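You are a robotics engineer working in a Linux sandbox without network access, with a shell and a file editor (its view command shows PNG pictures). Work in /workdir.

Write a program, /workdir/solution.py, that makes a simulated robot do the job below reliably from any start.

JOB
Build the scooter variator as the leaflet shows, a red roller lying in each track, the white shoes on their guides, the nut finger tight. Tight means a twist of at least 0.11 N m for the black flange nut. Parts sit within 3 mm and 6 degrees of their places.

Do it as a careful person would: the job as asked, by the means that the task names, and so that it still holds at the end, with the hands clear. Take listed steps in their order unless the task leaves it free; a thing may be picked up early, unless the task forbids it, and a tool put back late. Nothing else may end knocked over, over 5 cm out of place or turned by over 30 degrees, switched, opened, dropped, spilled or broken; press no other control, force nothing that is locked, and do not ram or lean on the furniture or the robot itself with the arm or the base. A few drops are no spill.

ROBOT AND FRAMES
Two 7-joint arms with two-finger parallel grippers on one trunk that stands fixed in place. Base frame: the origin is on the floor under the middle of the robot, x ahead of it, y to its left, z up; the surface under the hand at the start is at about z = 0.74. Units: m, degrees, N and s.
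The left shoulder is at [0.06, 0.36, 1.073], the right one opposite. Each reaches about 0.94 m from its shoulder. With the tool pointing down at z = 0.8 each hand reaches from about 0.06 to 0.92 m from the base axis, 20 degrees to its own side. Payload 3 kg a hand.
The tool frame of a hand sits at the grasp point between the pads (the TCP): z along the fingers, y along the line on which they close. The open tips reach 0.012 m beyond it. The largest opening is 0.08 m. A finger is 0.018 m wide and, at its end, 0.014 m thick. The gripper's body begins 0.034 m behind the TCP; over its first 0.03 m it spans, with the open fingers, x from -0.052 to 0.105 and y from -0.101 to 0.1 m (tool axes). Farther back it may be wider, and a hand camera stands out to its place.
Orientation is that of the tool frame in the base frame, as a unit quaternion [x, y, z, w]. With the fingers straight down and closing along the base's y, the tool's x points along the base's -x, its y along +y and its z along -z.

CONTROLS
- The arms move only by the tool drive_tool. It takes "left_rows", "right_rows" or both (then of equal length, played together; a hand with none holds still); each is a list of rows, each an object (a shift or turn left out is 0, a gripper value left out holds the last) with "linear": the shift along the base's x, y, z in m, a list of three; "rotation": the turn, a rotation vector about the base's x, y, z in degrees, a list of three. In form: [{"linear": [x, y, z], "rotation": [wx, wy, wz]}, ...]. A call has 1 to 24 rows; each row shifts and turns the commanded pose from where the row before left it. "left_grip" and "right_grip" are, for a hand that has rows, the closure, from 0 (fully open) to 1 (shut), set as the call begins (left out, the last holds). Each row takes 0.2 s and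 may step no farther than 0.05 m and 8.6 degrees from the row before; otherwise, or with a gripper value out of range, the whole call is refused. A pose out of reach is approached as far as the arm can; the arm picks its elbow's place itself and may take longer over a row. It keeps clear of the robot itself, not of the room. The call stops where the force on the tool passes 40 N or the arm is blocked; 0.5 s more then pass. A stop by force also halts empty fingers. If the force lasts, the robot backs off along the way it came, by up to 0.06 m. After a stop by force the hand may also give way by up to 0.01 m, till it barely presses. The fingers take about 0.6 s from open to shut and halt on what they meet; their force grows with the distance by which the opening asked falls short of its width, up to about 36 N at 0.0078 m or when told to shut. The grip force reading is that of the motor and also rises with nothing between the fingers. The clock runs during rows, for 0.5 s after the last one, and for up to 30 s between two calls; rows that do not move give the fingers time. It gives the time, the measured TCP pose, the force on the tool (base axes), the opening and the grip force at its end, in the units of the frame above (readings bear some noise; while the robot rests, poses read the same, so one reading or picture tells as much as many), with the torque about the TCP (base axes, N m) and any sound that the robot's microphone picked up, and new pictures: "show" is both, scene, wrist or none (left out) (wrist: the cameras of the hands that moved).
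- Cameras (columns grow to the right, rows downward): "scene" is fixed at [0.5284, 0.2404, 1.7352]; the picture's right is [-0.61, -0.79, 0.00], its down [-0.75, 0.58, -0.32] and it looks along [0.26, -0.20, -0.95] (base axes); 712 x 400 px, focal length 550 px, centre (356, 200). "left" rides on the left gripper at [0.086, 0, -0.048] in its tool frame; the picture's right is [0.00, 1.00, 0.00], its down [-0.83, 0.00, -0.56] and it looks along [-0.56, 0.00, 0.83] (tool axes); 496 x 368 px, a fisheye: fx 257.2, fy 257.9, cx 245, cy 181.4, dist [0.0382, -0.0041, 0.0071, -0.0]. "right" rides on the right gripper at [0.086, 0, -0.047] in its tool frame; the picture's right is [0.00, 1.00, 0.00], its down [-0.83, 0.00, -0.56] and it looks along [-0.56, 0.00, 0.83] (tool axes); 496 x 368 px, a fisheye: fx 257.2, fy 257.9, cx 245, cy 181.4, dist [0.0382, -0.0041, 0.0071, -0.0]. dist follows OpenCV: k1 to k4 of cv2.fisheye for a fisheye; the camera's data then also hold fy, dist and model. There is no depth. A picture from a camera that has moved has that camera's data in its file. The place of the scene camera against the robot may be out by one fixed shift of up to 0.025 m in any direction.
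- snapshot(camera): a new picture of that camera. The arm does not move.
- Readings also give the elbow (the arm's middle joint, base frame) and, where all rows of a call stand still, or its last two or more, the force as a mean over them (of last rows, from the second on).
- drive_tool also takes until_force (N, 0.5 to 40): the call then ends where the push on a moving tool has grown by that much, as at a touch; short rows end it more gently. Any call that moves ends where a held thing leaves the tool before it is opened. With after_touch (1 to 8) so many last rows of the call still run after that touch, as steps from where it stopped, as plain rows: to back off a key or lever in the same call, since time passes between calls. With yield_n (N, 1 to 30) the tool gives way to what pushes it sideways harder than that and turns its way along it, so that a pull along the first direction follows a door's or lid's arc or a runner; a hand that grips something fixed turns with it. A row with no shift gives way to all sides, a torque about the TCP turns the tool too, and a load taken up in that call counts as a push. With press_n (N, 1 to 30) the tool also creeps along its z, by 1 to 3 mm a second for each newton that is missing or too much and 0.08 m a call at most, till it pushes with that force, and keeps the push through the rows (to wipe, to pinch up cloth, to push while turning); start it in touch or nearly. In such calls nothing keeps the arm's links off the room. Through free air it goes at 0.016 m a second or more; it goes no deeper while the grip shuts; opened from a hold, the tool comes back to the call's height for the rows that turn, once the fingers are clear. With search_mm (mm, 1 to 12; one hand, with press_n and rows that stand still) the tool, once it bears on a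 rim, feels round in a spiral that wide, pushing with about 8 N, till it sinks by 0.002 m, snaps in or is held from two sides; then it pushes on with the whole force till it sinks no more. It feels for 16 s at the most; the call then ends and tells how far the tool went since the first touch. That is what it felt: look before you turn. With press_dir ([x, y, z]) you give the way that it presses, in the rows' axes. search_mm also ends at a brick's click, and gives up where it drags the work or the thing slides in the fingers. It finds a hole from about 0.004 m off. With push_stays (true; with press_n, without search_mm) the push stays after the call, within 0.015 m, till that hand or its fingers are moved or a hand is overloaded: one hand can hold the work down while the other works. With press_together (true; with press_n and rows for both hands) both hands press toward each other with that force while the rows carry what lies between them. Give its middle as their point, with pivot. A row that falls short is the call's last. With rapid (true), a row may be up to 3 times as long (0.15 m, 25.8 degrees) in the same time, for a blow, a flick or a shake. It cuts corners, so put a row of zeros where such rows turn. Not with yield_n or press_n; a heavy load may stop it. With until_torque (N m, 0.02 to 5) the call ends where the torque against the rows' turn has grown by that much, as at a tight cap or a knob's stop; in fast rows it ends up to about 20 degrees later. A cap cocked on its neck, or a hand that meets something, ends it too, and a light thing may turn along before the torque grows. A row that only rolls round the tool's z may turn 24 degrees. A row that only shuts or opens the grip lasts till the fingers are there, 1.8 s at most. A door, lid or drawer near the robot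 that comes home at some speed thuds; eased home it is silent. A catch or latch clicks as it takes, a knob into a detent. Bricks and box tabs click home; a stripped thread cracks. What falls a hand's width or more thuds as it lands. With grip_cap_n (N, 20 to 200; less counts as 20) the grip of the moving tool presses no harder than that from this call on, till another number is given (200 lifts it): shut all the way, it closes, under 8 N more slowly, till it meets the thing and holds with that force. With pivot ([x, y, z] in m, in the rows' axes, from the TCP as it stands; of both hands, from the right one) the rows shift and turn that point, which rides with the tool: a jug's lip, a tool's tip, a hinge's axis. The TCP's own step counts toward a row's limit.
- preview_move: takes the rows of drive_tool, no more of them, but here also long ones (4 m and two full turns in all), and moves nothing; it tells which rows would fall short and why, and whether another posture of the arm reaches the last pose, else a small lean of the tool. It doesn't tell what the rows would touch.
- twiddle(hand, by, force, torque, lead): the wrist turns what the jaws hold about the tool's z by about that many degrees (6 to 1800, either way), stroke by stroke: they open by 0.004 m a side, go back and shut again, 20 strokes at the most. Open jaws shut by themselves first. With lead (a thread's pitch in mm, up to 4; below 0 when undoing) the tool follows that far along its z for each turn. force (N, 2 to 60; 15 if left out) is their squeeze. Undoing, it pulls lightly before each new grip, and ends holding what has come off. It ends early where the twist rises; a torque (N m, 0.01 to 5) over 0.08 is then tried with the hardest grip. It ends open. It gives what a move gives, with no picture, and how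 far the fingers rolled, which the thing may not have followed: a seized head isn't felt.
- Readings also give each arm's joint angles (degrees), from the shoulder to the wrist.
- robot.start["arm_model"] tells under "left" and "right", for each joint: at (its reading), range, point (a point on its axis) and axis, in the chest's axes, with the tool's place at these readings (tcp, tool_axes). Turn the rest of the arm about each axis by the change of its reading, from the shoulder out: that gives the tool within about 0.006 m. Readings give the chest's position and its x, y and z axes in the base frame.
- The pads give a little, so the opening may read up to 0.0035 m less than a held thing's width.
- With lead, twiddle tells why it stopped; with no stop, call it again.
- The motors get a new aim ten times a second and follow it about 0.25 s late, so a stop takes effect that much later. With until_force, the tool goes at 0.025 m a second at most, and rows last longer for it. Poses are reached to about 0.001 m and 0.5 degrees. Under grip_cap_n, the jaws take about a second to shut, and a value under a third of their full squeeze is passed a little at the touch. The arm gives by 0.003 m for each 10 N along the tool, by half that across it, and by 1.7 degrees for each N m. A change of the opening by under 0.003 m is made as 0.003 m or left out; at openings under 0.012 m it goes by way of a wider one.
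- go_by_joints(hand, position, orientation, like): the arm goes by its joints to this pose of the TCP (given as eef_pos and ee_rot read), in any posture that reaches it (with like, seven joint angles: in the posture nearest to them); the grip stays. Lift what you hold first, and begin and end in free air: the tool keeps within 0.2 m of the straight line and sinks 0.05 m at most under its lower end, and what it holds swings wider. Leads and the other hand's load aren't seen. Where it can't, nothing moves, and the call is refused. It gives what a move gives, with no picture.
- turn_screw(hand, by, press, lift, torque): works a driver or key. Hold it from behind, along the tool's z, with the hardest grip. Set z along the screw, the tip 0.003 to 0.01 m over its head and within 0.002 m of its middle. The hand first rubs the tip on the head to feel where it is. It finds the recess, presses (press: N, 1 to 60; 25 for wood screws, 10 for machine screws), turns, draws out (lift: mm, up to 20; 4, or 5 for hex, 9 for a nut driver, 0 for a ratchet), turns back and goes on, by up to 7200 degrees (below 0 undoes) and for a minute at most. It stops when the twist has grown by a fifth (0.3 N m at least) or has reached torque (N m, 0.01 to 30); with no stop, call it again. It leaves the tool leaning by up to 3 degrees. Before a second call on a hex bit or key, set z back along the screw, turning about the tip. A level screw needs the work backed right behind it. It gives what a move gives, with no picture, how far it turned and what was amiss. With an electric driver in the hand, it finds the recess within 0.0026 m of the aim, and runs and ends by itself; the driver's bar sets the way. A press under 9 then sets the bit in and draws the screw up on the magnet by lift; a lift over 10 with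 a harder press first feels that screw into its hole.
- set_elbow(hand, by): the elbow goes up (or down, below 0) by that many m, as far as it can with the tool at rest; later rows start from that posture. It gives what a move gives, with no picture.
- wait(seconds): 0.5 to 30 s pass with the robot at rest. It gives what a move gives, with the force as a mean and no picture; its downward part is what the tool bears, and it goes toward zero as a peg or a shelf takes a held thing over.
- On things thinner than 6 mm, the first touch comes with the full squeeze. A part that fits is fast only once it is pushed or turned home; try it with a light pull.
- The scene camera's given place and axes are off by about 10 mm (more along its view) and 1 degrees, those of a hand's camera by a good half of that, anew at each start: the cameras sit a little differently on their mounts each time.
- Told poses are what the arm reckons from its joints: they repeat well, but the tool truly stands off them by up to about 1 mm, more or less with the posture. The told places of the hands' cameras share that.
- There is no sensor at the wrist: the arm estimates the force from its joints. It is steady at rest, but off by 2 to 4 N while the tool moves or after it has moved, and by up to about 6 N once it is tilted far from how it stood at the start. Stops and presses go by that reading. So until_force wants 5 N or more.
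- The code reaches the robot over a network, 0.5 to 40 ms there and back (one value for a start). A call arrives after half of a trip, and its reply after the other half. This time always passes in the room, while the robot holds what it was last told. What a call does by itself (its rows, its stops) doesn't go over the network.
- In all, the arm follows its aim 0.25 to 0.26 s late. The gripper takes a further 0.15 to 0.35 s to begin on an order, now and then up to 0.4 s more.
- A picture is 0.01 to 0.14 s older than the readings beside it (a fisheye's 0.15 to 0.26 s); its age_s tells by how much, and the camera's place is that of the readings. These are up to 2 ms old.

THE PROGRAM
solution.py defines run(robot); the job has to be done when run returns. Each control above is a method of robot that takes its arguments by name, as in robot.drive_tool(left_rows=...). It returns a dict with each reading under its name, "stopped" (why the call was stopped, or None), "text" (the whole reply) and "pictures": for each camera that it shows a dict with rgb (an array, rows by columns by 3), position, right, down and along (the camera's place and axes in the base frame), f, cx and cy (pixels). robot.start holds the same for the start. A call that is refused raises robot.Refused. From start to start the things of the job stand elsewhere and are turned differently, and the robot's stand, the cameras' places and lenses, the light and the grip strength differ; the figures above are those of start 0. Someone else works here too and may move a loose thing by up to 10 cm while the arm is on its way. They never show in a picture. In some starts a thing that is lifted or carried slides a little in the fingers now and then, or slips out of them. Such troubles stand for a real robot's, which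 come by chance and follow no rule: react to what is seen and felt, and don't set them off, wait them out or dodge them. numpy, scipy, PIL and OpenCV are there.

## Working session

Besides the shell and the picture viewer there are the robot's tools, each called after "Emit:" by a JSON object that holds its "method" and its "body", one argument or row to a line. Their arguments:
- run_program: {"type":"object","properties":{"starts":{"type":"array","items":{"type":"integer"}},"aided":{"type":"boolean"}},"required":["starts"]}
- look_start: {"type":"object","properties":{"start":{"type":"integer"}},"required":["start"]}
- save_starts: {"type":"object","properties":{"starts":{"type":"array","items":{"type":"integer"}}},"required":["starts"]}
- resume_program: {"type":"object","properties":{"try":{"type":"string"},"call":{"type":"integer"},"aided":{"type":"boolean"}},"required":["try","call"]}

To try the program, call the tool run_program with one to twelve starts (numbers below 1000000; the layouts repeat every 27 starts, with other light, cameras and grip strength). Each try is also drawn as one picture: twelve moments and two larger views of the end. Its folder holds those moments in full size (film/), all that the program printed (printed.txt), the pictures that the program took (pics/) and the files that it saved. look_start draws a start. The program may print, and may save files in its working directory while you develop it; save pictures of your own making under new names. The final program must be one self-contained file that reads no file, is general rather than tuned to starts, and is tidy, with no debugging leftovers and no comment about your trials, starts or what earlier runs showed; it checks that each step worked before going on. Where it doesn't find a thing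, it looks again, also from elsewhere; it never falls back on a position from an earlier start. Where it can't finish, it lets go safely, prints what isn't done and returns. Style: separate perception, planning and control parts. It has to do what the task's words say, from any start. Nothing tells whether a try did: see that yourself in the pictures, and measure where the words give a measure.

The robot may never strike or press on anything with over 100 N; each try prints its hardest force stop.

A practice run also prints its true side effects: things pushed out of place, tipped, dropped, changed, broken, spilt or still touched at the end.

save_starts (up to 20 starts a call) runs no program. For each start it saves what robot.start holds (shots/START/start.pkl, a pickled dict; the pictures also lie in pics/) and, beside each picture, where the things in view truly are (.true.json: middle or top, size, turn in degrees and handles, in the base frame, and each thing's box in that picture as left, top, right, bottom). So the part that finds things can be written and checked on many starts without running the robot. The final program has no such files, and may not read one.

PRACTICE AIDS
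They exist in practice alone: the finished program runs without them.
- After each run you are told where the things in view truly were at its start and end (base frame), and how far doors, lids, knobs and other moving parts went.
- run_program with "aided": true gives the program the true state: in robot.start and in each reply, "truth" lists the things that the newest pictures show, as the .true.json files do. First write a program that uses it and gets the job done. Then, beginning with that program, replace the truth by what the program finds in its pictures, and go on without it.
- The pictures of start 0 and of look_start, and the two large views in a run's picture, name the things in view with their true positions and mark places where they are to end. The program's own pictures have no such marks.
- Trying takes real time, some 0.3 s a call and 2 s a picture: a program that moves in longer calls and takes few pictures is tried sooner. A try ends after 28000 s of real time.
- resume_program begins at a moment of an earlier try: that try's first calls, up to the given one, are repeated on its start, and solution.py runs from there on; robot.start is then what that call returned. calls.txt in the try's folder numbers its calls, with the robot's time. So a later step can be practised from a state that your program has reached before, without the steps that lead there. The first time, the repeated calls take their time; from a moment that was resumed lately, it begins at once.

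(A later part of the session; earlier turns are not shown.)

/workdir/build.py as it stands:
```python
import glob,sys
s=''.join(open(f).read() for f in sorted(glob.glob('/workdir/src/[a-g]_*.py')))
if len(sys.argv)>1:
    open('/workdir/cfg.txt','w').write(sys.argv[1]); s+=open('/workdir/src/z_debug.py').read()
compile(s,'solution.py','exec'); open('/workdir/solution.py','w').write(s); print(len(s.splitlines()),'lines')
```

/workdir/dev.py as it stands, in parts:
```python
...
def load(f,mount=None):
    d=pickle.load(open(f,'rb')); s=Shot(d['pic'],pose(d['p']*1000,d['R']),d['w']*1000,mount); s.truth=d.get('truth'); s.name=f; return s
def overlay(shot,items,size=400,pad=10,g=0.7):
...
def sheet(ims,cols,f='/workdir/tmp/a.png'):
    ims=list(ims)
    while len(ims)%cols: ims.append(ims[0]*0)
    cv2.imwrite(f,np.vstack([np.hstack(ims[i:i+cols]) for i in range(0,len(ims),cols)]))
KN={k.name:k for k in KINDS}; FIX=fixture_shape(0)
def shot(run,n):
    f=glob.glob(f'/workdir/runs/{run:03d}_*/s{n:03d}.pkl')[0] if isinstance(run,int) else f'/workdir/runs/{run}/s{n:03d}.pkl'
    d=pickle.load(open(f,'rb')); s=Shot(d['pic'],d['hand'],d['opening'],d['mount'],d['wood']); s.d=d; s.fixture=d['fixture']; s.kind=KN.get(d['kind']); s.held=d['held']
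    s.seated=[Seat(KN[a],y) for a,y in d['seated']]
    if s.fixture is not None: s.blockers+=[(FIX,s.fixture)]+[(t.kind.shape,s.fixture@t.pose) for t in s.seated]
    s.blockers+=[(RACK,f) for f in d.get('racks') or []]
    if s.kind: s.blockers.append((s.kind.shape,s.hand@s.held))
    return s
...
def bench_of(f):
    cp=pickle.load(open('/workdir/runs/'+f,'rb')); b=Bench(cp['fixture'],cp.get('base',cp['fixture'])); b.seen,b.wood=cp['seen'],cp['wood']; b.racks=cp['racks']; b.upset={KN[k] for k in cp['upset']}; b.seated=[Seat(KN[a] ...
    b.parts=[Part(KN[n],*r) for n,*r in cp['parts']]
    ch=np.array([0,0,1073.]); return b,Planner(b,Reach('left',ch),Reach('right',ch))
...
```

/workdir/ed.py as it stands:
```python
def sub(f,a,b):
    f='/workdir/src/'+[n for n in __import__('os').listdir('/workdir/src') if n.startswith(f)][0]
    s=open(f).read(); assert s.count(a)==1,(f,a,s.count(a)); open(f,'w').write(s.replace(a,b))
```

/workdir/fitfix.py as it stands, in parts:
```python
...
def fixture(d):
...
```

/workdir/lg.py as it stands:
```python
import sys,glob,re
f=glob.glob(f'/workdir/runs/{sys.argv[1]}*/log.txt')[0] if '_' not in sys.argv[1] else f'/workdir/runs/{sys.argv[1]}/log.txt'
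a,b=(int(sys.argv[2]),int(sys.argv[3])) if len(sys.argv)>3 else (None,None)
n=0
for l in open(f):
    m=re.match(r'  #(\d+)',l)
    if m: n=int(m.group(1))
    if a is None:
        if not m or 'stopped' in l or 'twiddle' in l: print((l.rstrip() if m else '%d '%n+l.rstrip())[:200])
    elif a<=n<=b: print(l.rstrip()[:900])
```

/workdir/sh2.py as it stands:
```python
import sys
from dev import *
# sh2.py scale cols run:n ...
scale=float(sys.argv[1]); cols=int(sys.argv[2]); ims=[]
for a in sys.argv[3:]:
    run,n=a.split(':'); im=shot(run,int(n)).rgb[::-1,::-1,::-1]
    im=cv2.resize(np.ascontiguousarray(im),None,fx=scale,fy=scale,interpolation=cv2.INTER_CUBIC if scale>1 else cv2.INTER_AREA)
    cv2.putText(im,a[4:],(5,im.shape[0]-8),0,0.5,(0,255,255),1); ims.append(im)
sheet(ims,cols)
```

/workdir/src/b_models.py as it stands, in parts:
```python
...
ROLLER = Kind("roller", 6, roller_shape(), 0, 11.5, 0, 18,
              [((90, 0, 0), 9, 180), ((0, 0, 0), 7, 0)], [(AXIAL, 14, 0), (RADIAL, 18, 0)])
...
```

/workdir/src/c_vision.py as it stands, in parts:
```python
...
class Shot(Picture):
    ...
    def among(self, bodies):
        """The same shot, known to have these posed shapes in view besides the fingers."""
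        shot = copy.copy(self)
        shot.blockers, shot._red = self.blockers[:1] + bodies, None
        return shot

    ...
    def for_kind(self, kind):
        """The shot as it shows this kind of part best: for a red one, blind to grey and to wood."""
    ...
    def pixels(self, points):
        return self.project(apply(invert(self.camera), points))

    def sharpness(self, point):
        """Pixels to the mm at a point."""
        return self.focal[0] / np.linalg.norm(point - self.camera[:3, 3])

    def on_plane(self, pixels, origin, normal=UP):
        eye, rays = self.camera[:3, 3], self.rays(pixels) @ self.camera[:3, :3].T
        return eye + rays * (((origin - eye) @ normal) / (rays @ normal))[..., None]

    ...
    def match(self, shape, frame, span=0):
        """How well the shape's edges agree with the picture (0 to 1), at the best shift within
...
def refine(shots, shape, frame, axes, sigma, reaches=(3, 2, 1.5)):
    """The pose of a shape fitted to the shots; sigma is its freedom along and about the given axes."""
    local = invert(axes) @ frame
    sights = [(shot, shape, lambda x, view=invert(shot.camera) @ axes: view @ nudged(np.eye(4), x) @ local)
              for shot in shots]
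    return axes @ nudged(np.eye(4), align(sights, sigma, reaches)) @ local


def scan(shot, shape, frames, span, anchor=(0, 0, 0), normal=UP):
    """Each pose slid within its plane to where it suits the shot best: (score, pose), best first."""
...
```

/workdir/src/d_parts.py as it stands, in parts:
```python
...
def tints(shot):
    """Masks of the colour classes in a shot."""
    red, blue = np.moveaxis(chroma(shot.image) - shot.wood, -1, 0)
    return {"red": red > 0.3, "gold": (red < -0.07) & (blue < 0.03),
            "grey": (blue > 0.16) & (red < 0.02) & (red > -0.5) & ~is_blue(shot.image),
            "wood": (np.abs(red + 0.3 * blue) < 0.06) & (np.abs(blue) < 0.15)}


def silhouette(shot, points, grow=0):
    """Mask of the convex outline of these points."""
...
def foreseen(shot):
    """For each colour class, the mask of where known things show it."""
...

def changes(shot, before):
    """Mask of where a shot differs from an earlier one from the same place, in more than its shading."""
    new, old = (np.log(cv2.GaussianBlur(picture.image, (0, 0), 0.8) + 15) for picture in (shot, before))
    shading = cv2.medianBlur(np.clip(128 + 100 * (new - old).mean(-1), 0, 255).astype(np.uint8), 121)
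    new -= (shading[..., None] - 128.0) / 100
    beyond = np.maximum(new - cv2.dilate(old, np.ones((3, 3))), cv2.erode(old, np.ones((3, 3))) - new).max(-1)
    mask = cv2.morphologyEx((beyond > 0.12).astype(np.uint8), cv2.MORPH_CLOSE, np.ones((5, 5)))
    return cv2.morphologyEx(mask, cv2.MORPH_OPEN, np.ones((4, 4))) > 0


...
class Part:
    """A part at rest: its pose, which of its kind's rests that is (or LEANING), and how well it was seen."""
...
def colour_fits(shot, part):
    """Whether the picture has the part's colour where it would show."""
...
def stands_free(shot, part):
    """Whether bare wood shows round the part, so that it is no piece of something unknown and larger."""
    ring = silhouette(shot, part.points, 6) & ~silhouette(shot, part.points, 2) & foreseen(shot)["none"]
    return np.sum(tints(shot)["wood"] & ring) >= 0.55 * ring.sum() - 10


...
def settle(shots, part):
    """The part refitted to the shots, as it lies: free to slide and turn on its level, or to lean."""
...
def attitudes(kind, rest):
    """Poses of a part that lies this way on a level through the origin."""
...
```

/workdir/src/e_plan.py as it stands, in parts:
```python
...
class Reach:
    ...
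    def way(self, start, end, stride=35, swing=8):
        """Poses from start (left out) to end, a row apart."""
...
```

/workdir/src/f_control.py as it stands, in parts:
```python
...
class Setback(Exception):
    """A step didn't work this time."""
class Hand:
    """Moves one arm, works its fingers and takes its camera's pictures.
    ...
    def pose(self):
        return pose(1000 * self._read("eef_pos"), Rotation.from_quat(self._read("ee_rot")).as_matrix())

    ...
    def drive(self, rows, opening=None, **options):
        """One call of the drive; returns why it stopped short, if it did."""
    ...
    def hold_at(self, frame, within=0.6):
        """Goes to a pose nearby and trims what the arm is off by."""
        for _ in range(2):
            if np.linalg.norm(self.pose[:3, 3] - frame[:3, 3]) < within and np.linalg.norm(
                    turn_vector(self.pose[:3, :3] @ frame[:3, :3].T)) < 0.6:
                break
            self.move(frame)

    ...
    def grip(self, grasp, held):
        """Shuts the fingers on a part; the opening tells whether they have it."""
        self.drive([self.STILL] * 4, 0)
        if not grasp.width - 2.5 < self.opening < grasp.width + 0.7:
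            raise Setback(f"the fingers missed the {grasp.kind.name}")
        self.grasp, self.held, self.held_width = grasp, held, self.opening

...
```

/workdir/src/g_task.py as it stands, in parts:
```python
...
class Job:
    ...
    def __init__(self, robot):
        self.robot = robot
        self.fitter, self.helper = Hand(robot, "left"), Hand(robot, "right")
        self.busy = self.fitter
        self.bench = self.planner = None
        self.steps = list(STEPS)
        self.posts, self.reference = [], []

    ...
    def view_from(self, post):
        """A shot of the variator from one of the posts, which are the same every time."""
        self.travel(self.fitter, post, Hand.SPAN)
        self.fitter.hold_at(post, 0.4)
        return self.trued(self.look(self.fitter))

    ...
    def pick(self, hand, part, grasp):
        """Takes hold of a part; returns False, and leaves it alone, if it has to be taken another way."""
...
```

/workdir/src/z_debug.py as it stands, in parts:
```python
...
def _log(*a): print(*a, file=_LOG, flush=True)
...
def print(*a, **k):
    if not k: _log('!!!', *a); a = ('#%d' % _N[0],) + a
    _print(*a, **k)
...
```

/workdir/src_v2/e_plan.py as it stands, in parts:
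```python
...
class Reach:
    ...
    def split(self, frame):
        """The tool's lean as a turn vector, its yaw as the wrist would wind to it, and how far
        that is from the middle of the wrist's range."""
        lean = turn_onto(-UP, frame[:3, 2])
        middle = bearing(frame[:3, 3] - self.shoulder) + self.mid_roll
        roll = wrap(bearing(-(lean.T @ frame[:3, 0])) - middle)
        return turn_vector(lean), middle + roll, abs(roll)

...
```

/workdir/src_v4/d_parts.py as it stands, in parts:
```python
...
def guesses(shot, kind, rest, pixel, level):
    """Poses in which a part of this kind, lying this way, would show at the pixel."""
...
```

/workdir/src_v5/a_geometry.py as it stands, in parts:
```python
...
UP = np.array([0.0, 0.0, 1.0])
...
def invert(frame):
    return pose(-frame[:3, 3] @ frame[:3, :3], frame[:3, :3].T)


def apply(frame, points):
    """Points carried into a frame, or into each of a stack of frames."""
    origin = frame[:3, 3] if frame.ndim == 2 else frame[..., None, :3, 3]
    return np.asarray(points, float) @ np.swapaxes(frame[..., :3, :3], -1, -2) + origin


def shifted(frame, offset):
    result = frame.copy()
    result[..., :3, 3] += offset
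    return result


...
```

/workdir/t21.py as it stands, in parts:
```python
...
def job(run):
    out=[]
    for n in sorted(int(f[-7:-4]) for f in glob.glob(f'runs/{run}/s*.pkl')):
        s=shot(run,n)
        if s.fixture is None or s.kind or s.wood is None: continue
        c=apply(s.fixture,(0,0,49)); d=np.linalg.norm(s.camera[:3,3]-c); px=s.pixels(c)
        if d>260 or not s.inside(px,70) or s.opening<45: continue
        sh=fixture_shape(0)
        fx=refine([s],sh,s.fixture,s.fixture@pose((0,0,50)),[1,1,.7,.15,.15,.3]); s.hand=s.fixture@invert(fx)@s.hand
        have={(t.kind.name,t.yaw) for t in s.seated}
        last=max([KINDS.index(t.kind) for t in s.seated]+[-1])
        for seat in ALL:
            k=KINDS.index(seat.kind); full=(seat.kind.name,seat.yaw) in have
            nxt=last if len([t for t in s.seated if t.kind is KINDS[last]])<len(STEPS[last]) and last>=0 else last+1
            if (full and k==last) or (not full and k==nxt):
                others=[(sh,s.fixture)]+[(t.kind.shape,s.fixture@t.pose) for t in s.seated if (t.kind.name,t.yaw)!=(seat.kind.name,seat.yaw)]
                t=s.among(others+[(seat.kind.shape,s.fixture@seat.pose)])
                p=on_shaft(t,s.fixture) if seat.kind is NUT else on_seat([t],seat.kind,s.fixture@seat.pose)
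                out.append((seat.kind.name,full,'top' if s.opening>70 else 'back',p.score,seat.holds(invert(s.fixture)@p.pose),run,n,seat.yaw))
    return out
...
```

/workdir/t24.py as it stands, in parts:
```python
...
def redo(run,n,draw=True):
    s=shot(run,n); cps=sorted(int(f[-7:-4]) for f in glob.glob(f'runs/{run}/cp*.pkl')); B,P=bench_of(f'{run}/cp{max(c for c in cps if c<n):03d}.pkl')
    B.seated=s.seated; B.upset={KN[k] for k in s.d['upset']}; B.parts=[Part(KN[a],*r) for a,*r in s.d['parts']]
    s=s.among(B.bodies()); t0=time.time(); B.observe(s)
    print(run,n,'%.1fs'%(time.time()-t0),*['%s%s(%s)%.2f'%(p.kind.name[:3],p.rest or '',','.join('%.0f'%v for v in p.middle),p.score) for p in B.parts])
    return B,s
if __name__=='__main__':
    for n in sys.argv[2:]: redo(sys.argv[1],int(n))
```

```bash
cd /workdir; for s in 0 2 13 5; do echo "--- $s"; python lg.py 027_start$s | awk '$1>=50' | grep -v fixture | head -24 | cut -c1-150; done; python lg.py 027_start13 66 89 | grep '#' | cut -c1-150
```

```text
--- 0
54  gripped 0.4 -0.0 0.0 / 0.0 -0.0 0.0 0.58 true 0.6 0.9 -0.1 yaw -65
55 *** DROP at row 12 of 24
58 !!! Setback: the sleeve slipped out of the fingers.
58 === recover sleeve 0 call 58 clock 119.9
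62 inspect 737.5 35.6 852.5 230
62 known: nut(911,-280,746)0.79 sho(741,-312,750)0.72 sho(665,-239,750)0.65 sho(680,-193,750)0.68
68  evidence sleeve 0 2 0.00
68  seen sleeve 0 726.0 29.5 771.2 0.74 true -0.0 0.5 1.8 yaw 27
68  seen nothing
68  seen nothing
68  seen nothing
68  seen nothing
68  seen nothing
68 compared
68 known: nut(911,-280,746)0.79 sho(741,-312,750)0.72 sho(665,-239,750)0.65 sho(680,-193,750)0.68 sle(726,29,771)0.74
68 === fit sleeve 0 call 68 clock 139.1
68 pick left sleeve 0 726.0 29.5 771.2 w24 yaw -150 tilt 0 cant 0 skew 0 off 0 stretch 660
73  gripped -2.9 -0.0 -0.0 / -0.0 -0.0 0.0 0.73 true 4.0 2.9 2.0 yaw 27
74 !!! Setback: the sleeve slipped out of the fingers.
74 === recover sleeve 0 call 74 clock 156.3
78 inspect 726.1 29.4 810.2 230
78 known: nut(911,-280,746)0.79 sho(741,-312,750)0.72 sho(665,-239,750)0.65 sho(680,-193,750)0.68
86  evidence sleeve 0 2 0.00
86  seen sleeve 0 726.2 27.8 771.2 0.75 true 0.8 0.2 1.8 yaw 22
--- 2
53  gripped -0.4 -0.0 -0.0 / 0.0 0.2 -0.0 0.64 true -0.1 0.6 -0.1 yaw -104
54 *** DROP at row 12 of 17
57 !!! Setback: the sleeve slipped out of the fingers.
57 === recover sleeve 0 call 57 clock 120.0
61 inspect 778.3 48.9 884.6 230
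61 known: nut(712,-263,746)0.75 sho(768,-293,750)0.63 sho(745,-122,750)0.64 sho(711,-201,750)0.70
68  evidence sleeve 0 2 0.00
68  seen sleeve 1 792.5 30.7 793.7 0.52 true 0.5 1.3 0.3 yaw -68
68 compared
68 known: nut(712,-263,746)0.75 sho(768,-293,750)0.63 sho(745,-122,750)0.64 sho(711,-201,750)0.70 sle1(793,31,794)0.52
68 === fit sleeve 0 call 68 clock 140.5
68 pick left sleeve 1 792.5 30.7 793.7 w42 yaw -52 tilt 0 cant -12 skew 16 off 6 stretch 704
72 !!! Setback: the fingers missed the sleeve.
72 === recover sleeve 0 call 72 clock 151.9
76 inspect 793.8 24.0 809.3 230
76 known: nut(712,-263,746)0.75 sho(768,-293,750)0.63 sho(745,-122,750)0.64 sho(711,-201,750)0.70 sle1(793,31,794)0.52
83  evidence sleeve 0 2 0.00
83  seen nothing
83  seen nothing
83  seen nothing
83  seen nothing
83  seen nothing
83  seen nothing
83  seen nothing
--- 13
53  gripped 0.8 -0.1 0.0 / 0.0 -0.1 -0.0 0.57 true -0.8 1.7 -0.0 yaw -81
54 *** DROP at row 21 of 24
57 !!! Setback: the sleeve slipped out of the fingers.
57 === recover sleeve 0 call 57 clock 120.6
61 inspect 772.8 42.0 877.9 230
61 known: sho(745,-140,750)0.65 nut(898,-252,746)0.78 sho(717,-224,750)0.64 sho(668,-152,750)0.68
67  evidence sleeve 0 2 0.00
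67  seen sleeve 1 757.7 59.7 793.9 0.57 true -0.7 1.3 0.1 yaw 15
67  seen nothing
67 compared
67 known: sho(745,-140,750)0.65 nut(898,-252,746)0.78 sho(717,-224,750)0.64 sho(668,-152,750)0.68 sle1(758,60,794)0.57
67 === fit sleeve 0 call 67 clock 141.5
67 pick left sleeve 1 757.7 59.7 793.9 w42 yaw 33 tilt 0 cant 0 skew 16 off 0 stretch 675
71 !!! Setback: the fingers missed the sleeve.
71 === recover sleeve 0 call 71 clock 156.8
76 inspect 757.6 60.5 803.5 230
76 known: sho(745,-140,750)0.65 sho(717,-224,750)0.64 sho(668,-152,750)0.68 sle1(758,60,794)0.57
84  evidence sleeve 0 2 0.00
84  seen sleeve 1 759.1 60.1 793.9 0.56 true -1.1 0.9 0.1 yaw 15
84  seen nothing
84 compared
84 known: sho(745,-140,750)0.65 sho(717,-224,750)0.64 sho(668,-152,750)0.68 sle1(759,60,794)0.56
84 === fit sleeve 0 call 84 clock 180.9
84 pick left sleeve 1 759.1 60.1 793.9 w42 yaw -146 tilt 0 cant 0 skew 16 off 0 stretch 676
--- 5
53  gripped -0.2 -0.1 0.0 / 0.0 0.1 -0.0 0.69 true -1.3 0.5 -1.7 yaw -64
54 *** DROP at row 9 of 15
57 !!! Setback: the sleeve slipped out of the fingers.
57 === recover sleeve 0 call 57 clock 124.8
61 inspect 744.7 -12.0 853.0 230
61 known: nut(831,-274,748)0.79 sho(781,-238,752)0.65 sho(716,-170,752)0.71 sho(625,-149,752)0.82 sle(714,-68,763)0.64
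69  evidence sleeve 0 2 0.00
69 compared
69 known: nut(831,-274,748)0.79 sho(781,-238,752)0.65 sho(716,-170,752)0.71 sho(625,-149,752)0.82 sle(714,-68,763)0.64
69 === fit sleeve 0 call 69 clock 143.7
69 pick left sleeve 0 713.8 -68.1 762.8 w24 yaw -60 tilt -6 cant 0 skew 0 off 0 stretch 680
73  seen sleeve 0 712.6 -67.5 762.7 0.61 true -0.6 -0.5 -1.7 yaw -61
77  gripped -1.3 -0.0 0.0 / 0.0 0.0 -0.0 0.65 true -1.2 -0.2 -1.9 yaw -61
80  in hand 0.0 -0.2 0.0 / 0.1 0.0 -0.1 0.70 true -0.9 0.4 -1.2 yaw -1
82  in hand -1.3 0.1 2.2 / 0.0 3.1 -0.0 0.80 true -2.1 -0.2 0.6 yaw -1
90  evidence sleeve 0 1 0.65
98  evidence sleeve 0 2 0.80
98 !!! The variator is built and its nut is tight.
99 end; real time 139 clock 200.9
  #66 l 6 left_grip=0.0 | 773.3 38.7 844.3 F 0.8 0.4 -0.7 w80.0
  #67 l 1 show=wrist | 773.2 38.7 844.4 F 0.7 0.3 -0.8 w80.0
  #68 l 22 left_grip=0.28 | 759.3 59.1 907.3 F 0.1 -1.2 -0.9 w58.0
  #69 l 4 | 757.7 59.2 826.9 F -3.9 0.1 -1.0 w58.0
  #70 l 6 til_force=8 | 758.0 60.2 803.4 F 0.2 -0.4 0.7 w58.0
  #71 l 4 left_grip=1.0 | 757.6 60.5 803.5 F 0.0 0.4 -0.6 w45.8
  #72 l 3 left_grip=0.35 | 757.6 60.5 803.6 F 0.1 0.3 -0.4 w51.6
  #73 l 2 | 757.4 60.5 833.0 F -0.5 -0.2 -0.7 w51.6
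  #74 l 24 left_grip=0.0 | 739.8 23.2 858.0 F -0.4 -0.4 -2.2 w79.8
  #75 l 4 left_grip=0.0 | 737.6 20.3 871.6 F -0.5 1.1 -0.2 w79.8
  #76 l 1 show=wrist | 737.5 20.2 871.4 F -0.6 0.9 0.0 w79.8
  #77 l 3 left_grip=0.0 | 763.2 18.9 858.5 F -1.5 0.0 -1.8 w79.8
  #78 l 2 | 762.4 19.5 857.8 F -2.5 0.9 -0.3 w79.8
  #79 l 2 | 763.2 19.7 858.4 F -1.6 1.0 -2.1 w79.8
  #80 l 1 show=wrist | 763.3 19.8 858.5 F -1.4 1.1 -2.0 w79.8
  #81 l 6 left_grip=0.0 | 773.0 38.7 844.0 F 1.0 -1.0 0.7 w79.8
  #82 l 2 | 773.0 38.6 844.0 F 0.2 -0.4 1.7 w79.8
  #83 l 2 | 774.3 39.1 843.6 F 0.7 0.7 -1.4 w79.8
  #84 l 1 show=wrist | 774.3 39.2 843.7 F 0.7 0.8 -1.6 w79.8
  #85 l 6 left_grip=0.28 | 759.5 60.1 908.2 F -0.2 -1.0 -0.3 w57.7
  #86 l 4 | 758.4 59.5 826.2 F -1.2 -0.4 -1.4 w57.7
  #87 l 6 til_force=8 | 759.1 60.3 803.0 F 0.0 -1.1 0.9 w57.7
  #88 l 4 left_grip=1.0 | 759.1 60.2 803.0 F 0.2 -1.4 1.0 w45.8
  #89 l 23 | 500.2 419.2 1003.6 F -0.5 -0.1 -1.8 w45.8
```

```bash
cd /workdir; python - <<'EOF'
from ed import sub
sub('d','''    """Mask of where a shot differs from an earlier one from the same place, in more than its shading."""
    new, old = (np.log(cv2.GaussianBlur(picture.image, (0, 0), 0.8) + 15) for picture in (shot, before))
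''','''    """Mask of where a shot differs from an earlier one from about the same place, in more than its shading."""
    new, old = (np.log(cv2.GaussianBlur(picture.image, (0, 0), 0.8) + 15) for picture in (shot, before))
    rays = shot.rays(np.indices(new.shape[1::-1]).T)
    source = before.pixels(apply(shot.camera, distance * rays)).astype(np.float32)
    old = cv2.remap(old, source[..., 0], source[..., 1], cv2.INTER_LINEAR, borderMode=cv2.BORDER_REPLICATE)
''')
sub('d','def changes(shot, before):','def changes(shot, before, distance=160):')
sub('g','''        self.fitter.hold_at(post, 0.4)
''','')
EOF
cat > t26.py <<'EOF'
from dev import *
import sys
def tr(s):
    s=s.among(s.blockers[1:]); fx=refine([s],FIX,s.fixture,s.fixture@pose((0,0,50)),[1,1,.7,.15,.15,.3]); s.hand=s.fixture@invert(fx)@s.hand; return s
def views(run,n):
    ns=sorted(int(f[-7:-4]) for f in glob.glob(f'runs/{run}/s*.pkl')); i=ns.index(n)
    cps=sorted(int(f[-7:-4]) for f in glob.glob(f'runs/{run}/cp*.pkl')); f=f'{run}/cp{max(c for c in cps if c<n):03d}.pkl'
    cp=pickle.load(open('runs/'+f,'rb')); B,P=bench_of(f)
    return B,[tr(shot(run,k)) for k in ns[i-1:i+1]],[tr(shot(run,k)) for k in cp['reference']]
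if __name__=='__main__':
    ims=[]
    for a in sys.argv[1:]:
        run,n=a.split(':'); B,S,R=views(run,int(n))
        for s,r in zip(S,R):
            m=changes(s,r); im=s.rgb[:,:,::-1].copy(); cs,_=cv2.findContours(m.astype(np.uint8),cv2.RETR_LIST,cv2.CHAIN_APPROX_NONE); cv2.drawContours(im,cs,-1,(0,255,0),1)
            ims.append(im[::-1,::-1][40:340,90:400])
    sheet(ims,4)
EOF
python t26.py 027_start2:83 027_start2:68 027_start0:68 027_start13:84;  python lg.py 027_start0 69 76 | grep '#' | cut -c1-150
```

```text
  #69 l 6 left_grip=0.55 | 726.0 29.8 897.2 F 1.5 -1.4 0.3 w36.3
  #70 l 4 | 726.0 29.7 816.2 F -1.1 0.6 0.3 w36.3
  #71 l 6 til_force=8 | 726.4 29.6 792.0 F -0.5 0.5 0.0 w36.3
  #72 l 4 left_grip=1.0 | 726.4 29.6 791.9 F -0.6 0.7 -0.1 w23.5
  #73 l 1 show=wrist | 726.4 29.5 791.9 F -0.5 0.7 -0.2 w23.5
  #74 l 2 | 726.1 29.4 810.2 F -1.3 -0.4 -2.4 w0.0 stopped in row 2 (left hand): the held thing left the tool; the commanded pose is now the
  #75 l 3 left_grip=0.7 | 726.0 29.3 810.2 F -1.2 -0.3 -2.4 w23.9
  #76 l 2 | 726.1 29.2 840.3 F 1.2 -0.1 0.2 w23.9
```

View /workdir/tmp/a.png

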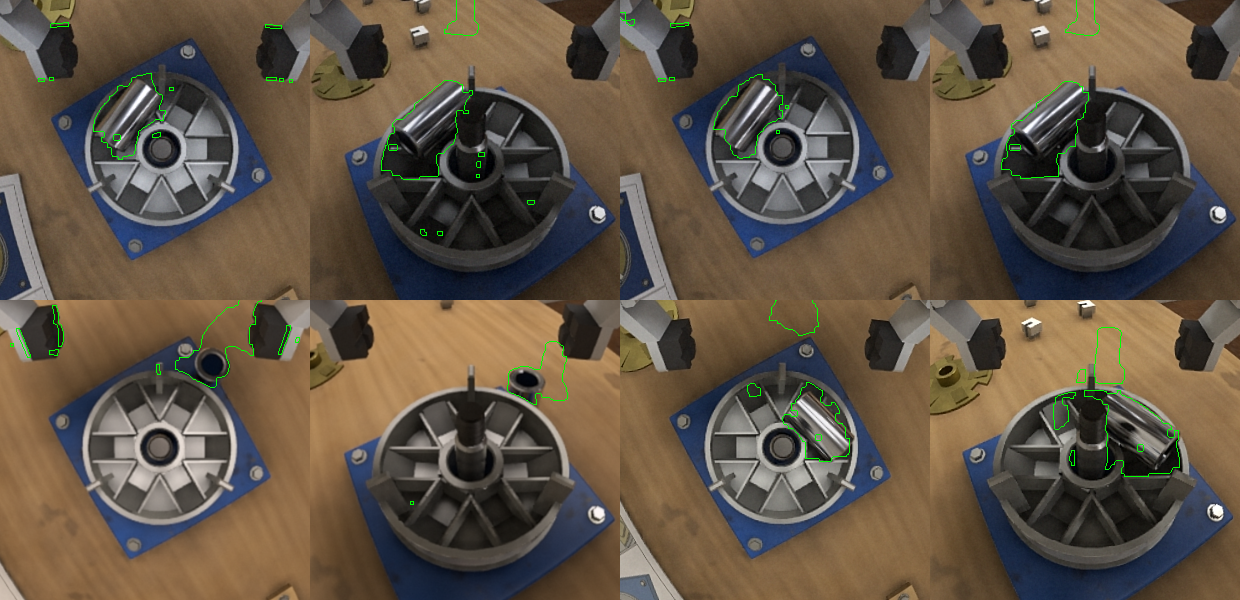

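```bash
cd /workdir; python - <<'EOF'
from ed import sub
sub('d','''            mask = tints(shot)[kind.tint] if kind is ROLLER else changes(shot, before)
            masks.append(mask & ~np.any([silhouette(shot, part.points, 3) for part in known] + [foreseen(shot)["hand"]], 0))
''','''            explained = [foreseen(shot)["hand"], foreseen(shot)["none"] & tints(shot)["wood"]]
            explained += [silhouette(shot, part.points, 3) for part in known]
            masks.append((tints(shot)["red"] if kind is ROLLER else changes(shot, before)) & ~np.any(explained, 0))
''')
sub('f','''    def grip(self, grasp, held):
        """Shuts the fingers on a part; the opening tells whether they have it."""
        self.drive([self.STILL] * 4, 0)
        if not grasp.width - 2.5 < self.opening < grasp.width + 0.7:
            raise Setback(f"the fingers missed the {grasp.kind.name}")
        self.grasp, self.held, self.held_width = grasp, held, self.opening
''','''    def grip(self, grasp, held, slack):
        """Shuts the fingers on a part; the opening tells whether they have it."""
        self.drive([self.STILL] * 4, 0)
        if abs(self.opening + 0.9 - grasp.width) > slack:
            raise Setback(f"the fingers missed the {grasp.kind.name}")
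        self.grasp, self.held, self.held_width = grasp, held, min(self.opening, grasp.width)
''')
sub('g','''    def pick(self, hand, part, grasp):
        """Takes hold of a part; returns False, and leaves it alone, if it has to be taken another way."""
''','''    def pick(self, hand, part, grasp, slack):
        """Takes hold of a part, its width within slack of what is meant.
        Returns False, and leaves it alone, if it has to be taken another way."""
''')
sub('g','hand.grip(grasp, held)','hand.grip(grasp, held, slack)')
sub('g','if not self.pick(hand, part, grasp):','if not self.pick(hand, part, grasp, 1.6 if landing is None else 7):')
sub('g','''        for action in [self.let_go] * bool(self.busy.grasp) + [
                functools.partial(self.park, hand) for hand in (self.busy, self.fitter, self.helper)]:
''','''        actions = [self.let_go] if self.busy.opening < Hand.SPAN - 5 else []
        for action in actions + [functools.partial(self.park, hand) for hand in (self.busy, self.fitter, self.helper)]:
''')
sub('z',"before=lambda job, hand, part, g: _log('pick'","before=lambda job, hand, part, g, slack: _log('pick'")
EOF
python build.py "{'attempts':3,'upto':1,'cp':'runs/027_start2/cp057.pkl'}"
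```

```text
2177 lines
```

Emit:
{"method": "resume_program", "body": {
  "try": "027_start2",
  "call": 57,
  "aided": true
}}

```text
start 2: the program ran to its end; ended at 835 s after 194 calls; force stops 0; side effects: none; picture: runs/028_start2/film.png
truly, at the start (base frame, m): pulley sleeve middle [0.683, -0.128, 0.761], turned -104.0 degrees; ramp plate middle [0.828, -0.126, 0.747], turned -90.0 degrees; red roller weight middle [0.755, 0.38, 0.757], turned -90.0 degrees; red roller weight middle [0.755, 0.33, 0.757], turned -90.0 degrees; red roller weight middle [0.754, 0.28, 0.757], turned -90.0 degrees; red roller weight middle [0.855, 0.38, 0.757], turned -90.0 degrees; red roller weight middle [0.857, 0.33, 0.757], turned -90.0 degrees; red roller weight middle [0.857, 0.287, 0.757], turned -87.0 degrees; white guide shoe middle [0.711, -0.201, 0.749], turned 17.0 degrees; white guide shoe middle [0.745, -0.123, 0.749], turned -2.0 degrees; white guide shoe middle [0.769, -0.292, 0.749], turned 3.0 degrees; black flange nut middle [0.712, -0.263, 0.746], turned -102.0 degrees; black damper rubber middle [0.685, -0.492, 0.754], turned -90.0 degrees
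truly, at the end (base frame, m): pulley sleeve middle [0.693, -0.067, 0.752], turned -77.0 degrees; ramp plate middle [0.828, -0.126, 0.747], turned -90.0 degrees; red roller weight middle [0.755, 0.38, 0.757], turned -90.0 degrees; red roller weight middle [0.755, 0.33, 0.757], turned -90.0 degrees; red roller weight middle [0.754, 0.28, 0.757], turned -90.0 degrees; red roller weight middle [0.855, 0.38, 0.757], turned -90.0 degrees; red roller weight middle [0.857, 0.33, 0.757], turned -90.0 degrees; red roller weight middle [0.857, 0.287, 0.757], turned -87.0 degrees; white guide shoe middle [0.711, -0.201, 0.749], turned 17.0 degrees; white guide shoe middle [0.745, -0.123, 0.749], turned -2.0 degrees; white guide shoe middle [0.769, -0.292, 0.749], turned 3.0 degrees; black flange nut middle [0.712, -0.263, 0.746], turned -102.0 degrees; black damper rubber middle [0.685, -0.492, 0.754], turned -90.0 degrees; black damper rubber middle [0.685, -0.577, 0.754], turned -90.0 degrees; black damper rubber middle [0.81, -0.492, 0.754], turned -90.0 degrees; black damper rubber middle [0.81, -0.577, 0.754], turned -90.0 degrees
#186 Setback: no sleeve is to be seen within reach.
#215 Setback: the right hand fell short of its aim.
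#231 Setback: the right hand fell short of its aim.
#247 Setback: the right hand fell short of its aim.
#247 Giving up, as the sleeve step keeps going wrong. Not done: sleeve (1 of 1 not in place), tightening the nut.
```

```bash
cd /workdir; python lg.py 028_start2 | grep -v "fixture\|evidence\|^[0-9]* inspect" | uniq -f1 | head -40 | cut -c1-170; python lg.py 028_start2 205 216 | grep '#' | cut -c1-250
```

```text
0 === recover sleeve 0 call 59 clock None
63 known: nut(712,-263,746)0.75 sho(768,-293,750)0.63 sho(745,-122,750)0.64 sho(711,-201,750)0.70 sle1(949,39,752)0.47
67  seen sleeve 1 792.8 30.9 793.7 0.54 true 0.2 1.1 0.3 yaw -68
67 compared
67 known: nut(712,-263,746)0.75 sho(768,-293,750)0.63 sho(745,-122,750)0.64 sho(711,-201,750)0.70 sle1(949,39,752)0.47 sle1(793,31,794)0.54
67 === fit sleeve 0 call 67 clock 134.5
67 known: nut(712,-263,746)0.75 sho(768,-293,750)0.63 sho(745,-122,750)0.64 sho(711,-201,750)0.70 sle1(949,39,752)0.47 sle1(793,31,794)0.54
69 known: nut(712,-263,746)0.75 sho(768,-293,750)0.63 sho(745,-122,750)0.64 sho(711,-201,750)0.70 sle1(793,31,794)0.54 sle1(954,40,752)0.64
71 known: nut(712,-263,746)0.75 sho(768,-293,750)0.63 sho(745,-122,750)0.64 sho(711,-201,750)0.70 sle1(793,31,794)0.54 sle1(954,40,752)0.64 sle1(1011,256,752)0.46
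100 known: sho(745,-122,750)0.42 sle1(793,31,794)0.42 sle1(954,40,752)0.42 sle1(1011,256,752)0.42 nut(712,-263,746)0.71 sho(769,-292,750)0.82 sho(710,-200,750)0.83
104 known: sle1(793,31,794)0.42 sle1(954,40,752)0.42 sle1(1011,256,752)0.42 nut(712,-263,746)0.71 sho(769,-292,750)0.82 sho(710,-200,750)0.83 sho(745,-122,750)0.92
110 known: sle1(793,31,794)0.42 sle1(954,40,752)0.42 sle1(1011,256,752)0.42 nut(712,-263,746)0.71 sho(769,-292,750)0.82 sho(710,-200,750)0.83 sho(745,-122,750)0.92 sle1(8
110 pick left sleeve 1 811.8 129.7 762.1 w24 yaw -123 tilt 0 cant 0 skew 0 off 0 stretch 674
117  seen nothing
119 known: sle1(793,31,794)0.42 sle1(1011,256,752)0.42 nut(712,-263,746)0.71 sho(769,-292,750)0.82 sho(710,-200,750)0.83 sho(745,-122,750)0.92 sle1(1014,12,752)0.48 sle-1
148 known: sle1(793,31,794)0.42 sle1(1011,256,752)0.42 nut(712,-263,746)0.42 sho(769,-292,750)0.42 sho(710,-200,750)0.42 sle1(1014,12,752)0.42 sle-1(952,40,753)0.42 sho(7
150 known: sle1(793,31,794)0.42 sle1(1011,256,752)0.42 sle1(1014,12,752)0.42 sle-1(952,40,753)0.42 sho(744,-123,750)0.62 nut(712,-263,746)0.68 sho(769,-292,750)0.79 sho(7
161 known: sle1(793,31,794)0.42 sle1(1011,256,752)0.42 sle1(1014,12,752)0.42 sle-1(952,40,753)0.42 sho(744,-123,750)0.62 nut(712,-263,746)0.68 sho(769,-292,750)0.79 sho(7
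186 !!! Setback: no sleeve is to be seen within reach.
186 === recover sleeve 0 call 186 clock 642.0
190 known: sle1(793,31,794)0.42 sle1(1011,256,752)0.42 sle1(1014,12,752)0.42 sle-1(952,40,753)0.42 sle-1(925,105,762)0.42 sle-1(968,132,756)0.42 nut(711,-264,746)0.75 sho
196  seen sleeve 1 792.6 30.7 793.8 0.52 true 0.4 1.3 0.2 yaw -68
196  seen nothing
196 compared
196 known: sle1(1011,256,752)0.42 sle1(1014,12,752)0.42 sle-1(952,40,753)0.42 sle-1(925,105,762)0.42 sle-1(968,132,756)0.42 nut(711,-264,746)0.75 sho(767,-293,750)0.68 sh
196 === fit sleeve 0 call 196 clock 670.2
196 pick left sleeve 1 792.6 30.7 793.8 w42 yaw -52 tilt 0 cant -12 skew 16 off 6 stretch 704
201 put left sleeve 1 692.8 -65.0 752.1
  #203 l 10 til_force=6 | 696.6 -70.4 771.5 F -0.9 -0.3 0.2 w45.2 stopped in row 8 (left hand): the force on the tool changed by as much as was asked; the c
205 pick left sleeve 1 692.8 -65.0 752.1 w24 yaw -150 tilt 52 cant 0 skew 0 off 0 stretch 647
209  seen nothing
209 pick right sleeve 1 693.0 -68.4 752.1 w24 yaw 188 tilt 52 cant 0 skew 0 off 8 stretch 534
215 !!! Setback: the right hand fell short of its aim.
215 === recover sleeve 0 call 215 clock 736.6
219 known: sle1(1011,256,752)0.42 sle1(1014,12,752)0.42 sle-1(952,40,753)0.42 sle-1(925,105,762)0.42 sle-1(968,132,756)0.42 nut(711,-264,746)0.75 sho(767,-293,750)0.68 sh
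226  seen nothing
226 compared
226 known: sle1(1011,256,752)0.42 sle1(1014,12,752)0.42 sle-1(952,40,753)0.42 sle-1(925,105,762)0.42 sle-1(968,132,756)0.42 nut(711,-264,746)0.75 sho(767,-293,750)0.68 sh
226 === fit sleeve 0 call 226 clock 759.1
226 pick right sleeve 1 691.9 -67.8 752.0 w24 yaw 198 tilt 52 cant 0 skew 0 off 8 stretch 529
  #205 l 2 | 696.4 -70.8 802.0 F -0.4 0.6 -0.2 w57.2
  #206 l 21 left_grip=0.55 | 617.0 -107.3 823.2 F -1.1 -0.6 -2.9 w36.4
  #207 l 1 show=wrist | 617.0 -107.3 823.2 F -1.2 -0.7 -2.7 w36.4
  #208 l 3 | 660.3 -82.9 785.5 F -0.8 -0.7 -1.6 w36.4
  #209 l 1 show=wrist | 660.2 -83.0 785.6 F -0.9 -0.7 -1.7 w36.4
  #210 l 24 | 536.4 303.3 982.0 F -0.7 1.1 -0.5 w36.4
  #211 l 7 | 499.5 418.6 1003.4 F -1.4 0.4 0.7 w36.4
  #212 r 24 ight_grip=0.55 | 579.0 -184.6 826.4 F 0.1 3.4 -2.3 w35.9
  #213 r 10 ight_grip=0.55 | 596.6 -129.2 826.9 F 2.0 2.9 -0.9 w35.9
  #214 r 5 ight_grip=0.55 | 596.3 -126.8 828.2 F 1.4 3.4 -0.8 w35.9
  #215 r 4 ight_grip=0.55 | 597.2 -124.8 828.1 F 0.8 5.3 -0.3 w35.9
  #216 r 3 ight_grip=0.48 | 597.2 -124.8 828.1 F 0.8 5.4 -0.4 w41.9
```

```bash
cd /workdir; python - <<'EOF'
import pickle,numpy as np
np.set_printoptions(precision=3,suppress=True)
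s=pickle.load(open('shots/0/start.pkl','rb'))
m=s['arm_model']
for side in ('left','right'):
    print(side,{k:(np.array(v).round(3).tolist() if k!='joints' else None) for k,v in m[side].items()} if isinstance(m[side],dict) else type(m[side]))
    for j in m[side]['joints']: print(j)
EOF
tail -c 600 runs/028_start2/calls.txt; python sh2.py 0.8 3 028_start2:207 028_start2:209 028_start2:63
```

```text
l
226 759.1 s drive_tool
227 772.3 s drive_tool
228 777.7 s drive_tool
229 779.8 s drive_tool
230 780.5 s drive_tool
231 781.2 s drive_tool
232 782.7 s drive_tool
233 783.6 s drive_tool
234 785.2 s drive_tool
235 785.9 s drive_tool
236 791.4 s drive_tool
237 792.9 s drive_tool
238 798.2 s drive_tool
239 799.7 s drive_tool
240 800.4 s drive_tool
241 802.2 s drive_tool
242 802.9 s drive_tool
243 816.2 s drive_tool
244 821.5 s drive_tool
245 823.4 s drive_tool
246 824.1 s drive_tool
247 824.8 s drive_tool
248 826.3 s drive_tool
249 827.2 s drive_tool
250 832.5 s drive_tool
251 834.7 s drive_toolTraceback (most recent call last):
  File "<stdin>", line 6, in <module>
numpy._core._exceptions._UFuncOutputCastingError: Cannot cast ufunc 'multiply' output from dtype('float64') to dtype('bool') with casting rule 'same_kind'
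```

View /workdir/tmp/a.png

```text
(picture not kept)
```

```bash
cd /workdir; python - <<'EOF'
import pickle,numpy as np
s=pickle.load(open('shots/0/start.pkl','rb'))
m=s['arm_model']
print(m.keys())
for side in ('left','right'):
    for k,v in m[side].items():
        if k=='joints':
            for j in v: print(' ',j)
        else: print(side,k,v)
EOF
cat > t27.py <<'EOF'
from dev import *
import sys
run=sys.argv[1]; S=[shot(run,int(n)) for n in sys.argv[2:4]]; kind=KN[sys.argv[4]]; rest=int(sys.argv[5])
p=[Part(KN[a],*r) for a,*r in S[-1].d['parts'] if a==kind.name]; p=min(p,key=lambda p:np.linalg.norm(S[-1].pixels(p.middle)-(248,150)))
s=S[-1]; pixel=s.pixels(p.anchor); level=s.fixture[2,3]; guesses=[]
for frame in attitudes(kind,rest):
    anchor=Part(kind,frame,rest).anchor; guesses.append(shifted(frame,s.on_plane(pixel,anchor+level*UP)-anchor))
ims=[]
for score,frame in scan(s.for_kind(kind),kind.shape,guesses,int(s.sharpness(p.middle)*20)+2,kind.middle)[:3]:
    q=settle(S,Part(kind,frame,rest)); print('%.2f %.2f'%(score,q.score),[round(x.match(kind.shape,q.pose)[0] or 0,2) for x in S],colour_fits(s,q),stands_free(s,q),q.middle)
    ims+=[overlay(x,[(kind.shape,q.pose)],200,15) for x in S]
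sheet(ims,6)
EOF
python t27.py 028_start2 207 209 sleeve 1
```

```text
dict_keys(['left', 'right'])
left at [3.33, -10.78, 3.66, 128.14, 0.74, 62.66, 6.52]
left range [[-164.0, 164.0], [-99.0, 99.0], [-164.0, 164.0], [6.0, 174.0], [-164.0, 164.0], [-33.0, 179.0], [-209.0, 119.0]]
left point [[0.06, 0.36, 0.0], [0.06, 0.36, 0.0], [0.001, 0.3634, 0.3104], [0.0814, 0.3535, 0.3258], [0.4577, 0.309, 0.2225], [0.4577, 0.309, 0.2225], [0.5451, 0.299, 0.1154]]
left axis [[0.0, 0.0, -1.0], [0.0582, 0.9983, 0.0], [0.1867, -0.0109, -0.9824], [0.1206, 0.9926, 0.0119], [-0.8821, 0.1017, 0.4599], [0.1147, 0.9934, 0.0005], [0.0006, -0.0006, 1.0]]
left slides [False, False, False, False, False, False, False]
left tcp [0.545, 0.299, 0.0154]
left tool_axes [[-1.0, 0.0011, 0.0006], [0.0011, 1.0, 0.0006], [-0.0006, 0.0006, -1.0]]
right at [19.04, 0.03, 7.91, 117.72, -0.23, 62.09, 26.94]
right range [[-164.0, 164.0], [-99.0, 99.0], [-164.0, 164.0], [6.0, 174.0], [-164.0, 164.0], [-33.0, 179.0], [-209.0, 119.0]]
right point [[0.06, -0.36, 0.0], [0.06, -0.36, 0.0], [0.0601, -0.36, 0.316], [0.1337, -0.3226, 0.316], [0.4709, -0.1512, 0.2102], [0.4709, -0.1512, 0.2102], [0.5497, -0.1114, 0.1034]]
right axis [[0.0, 0.0, 1.0], [-0.3262, 0.9453, 0.0], [0.0005, 0.0002, 1.0], [-0.4531, 0.8915, 0.0001], [0.7889, 0.401, -0.4656], [-0.4547, 0.8906, -0.0034], [0.004, -0.0018, -1.0]]
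right slides [False, False, False, False, False, False, False]
right tcp [0.5501, -0.1115, 0.0034]
right tool_axes [[-1.0, -0.0019, -0.004], [-0.0019, 1.0, -0.0018], [0.004, -0.0018, -1.0]]
0.44 0.41 [0.51, 0.32] True True [693.79 -68.34 752.03]
0.41 0.14 [0.07, 0.21] True True [700.59 -84.23 752.06]
0.37 0.33 [0.3, 0.37] True True [694.23 -71.58 752.06]
```

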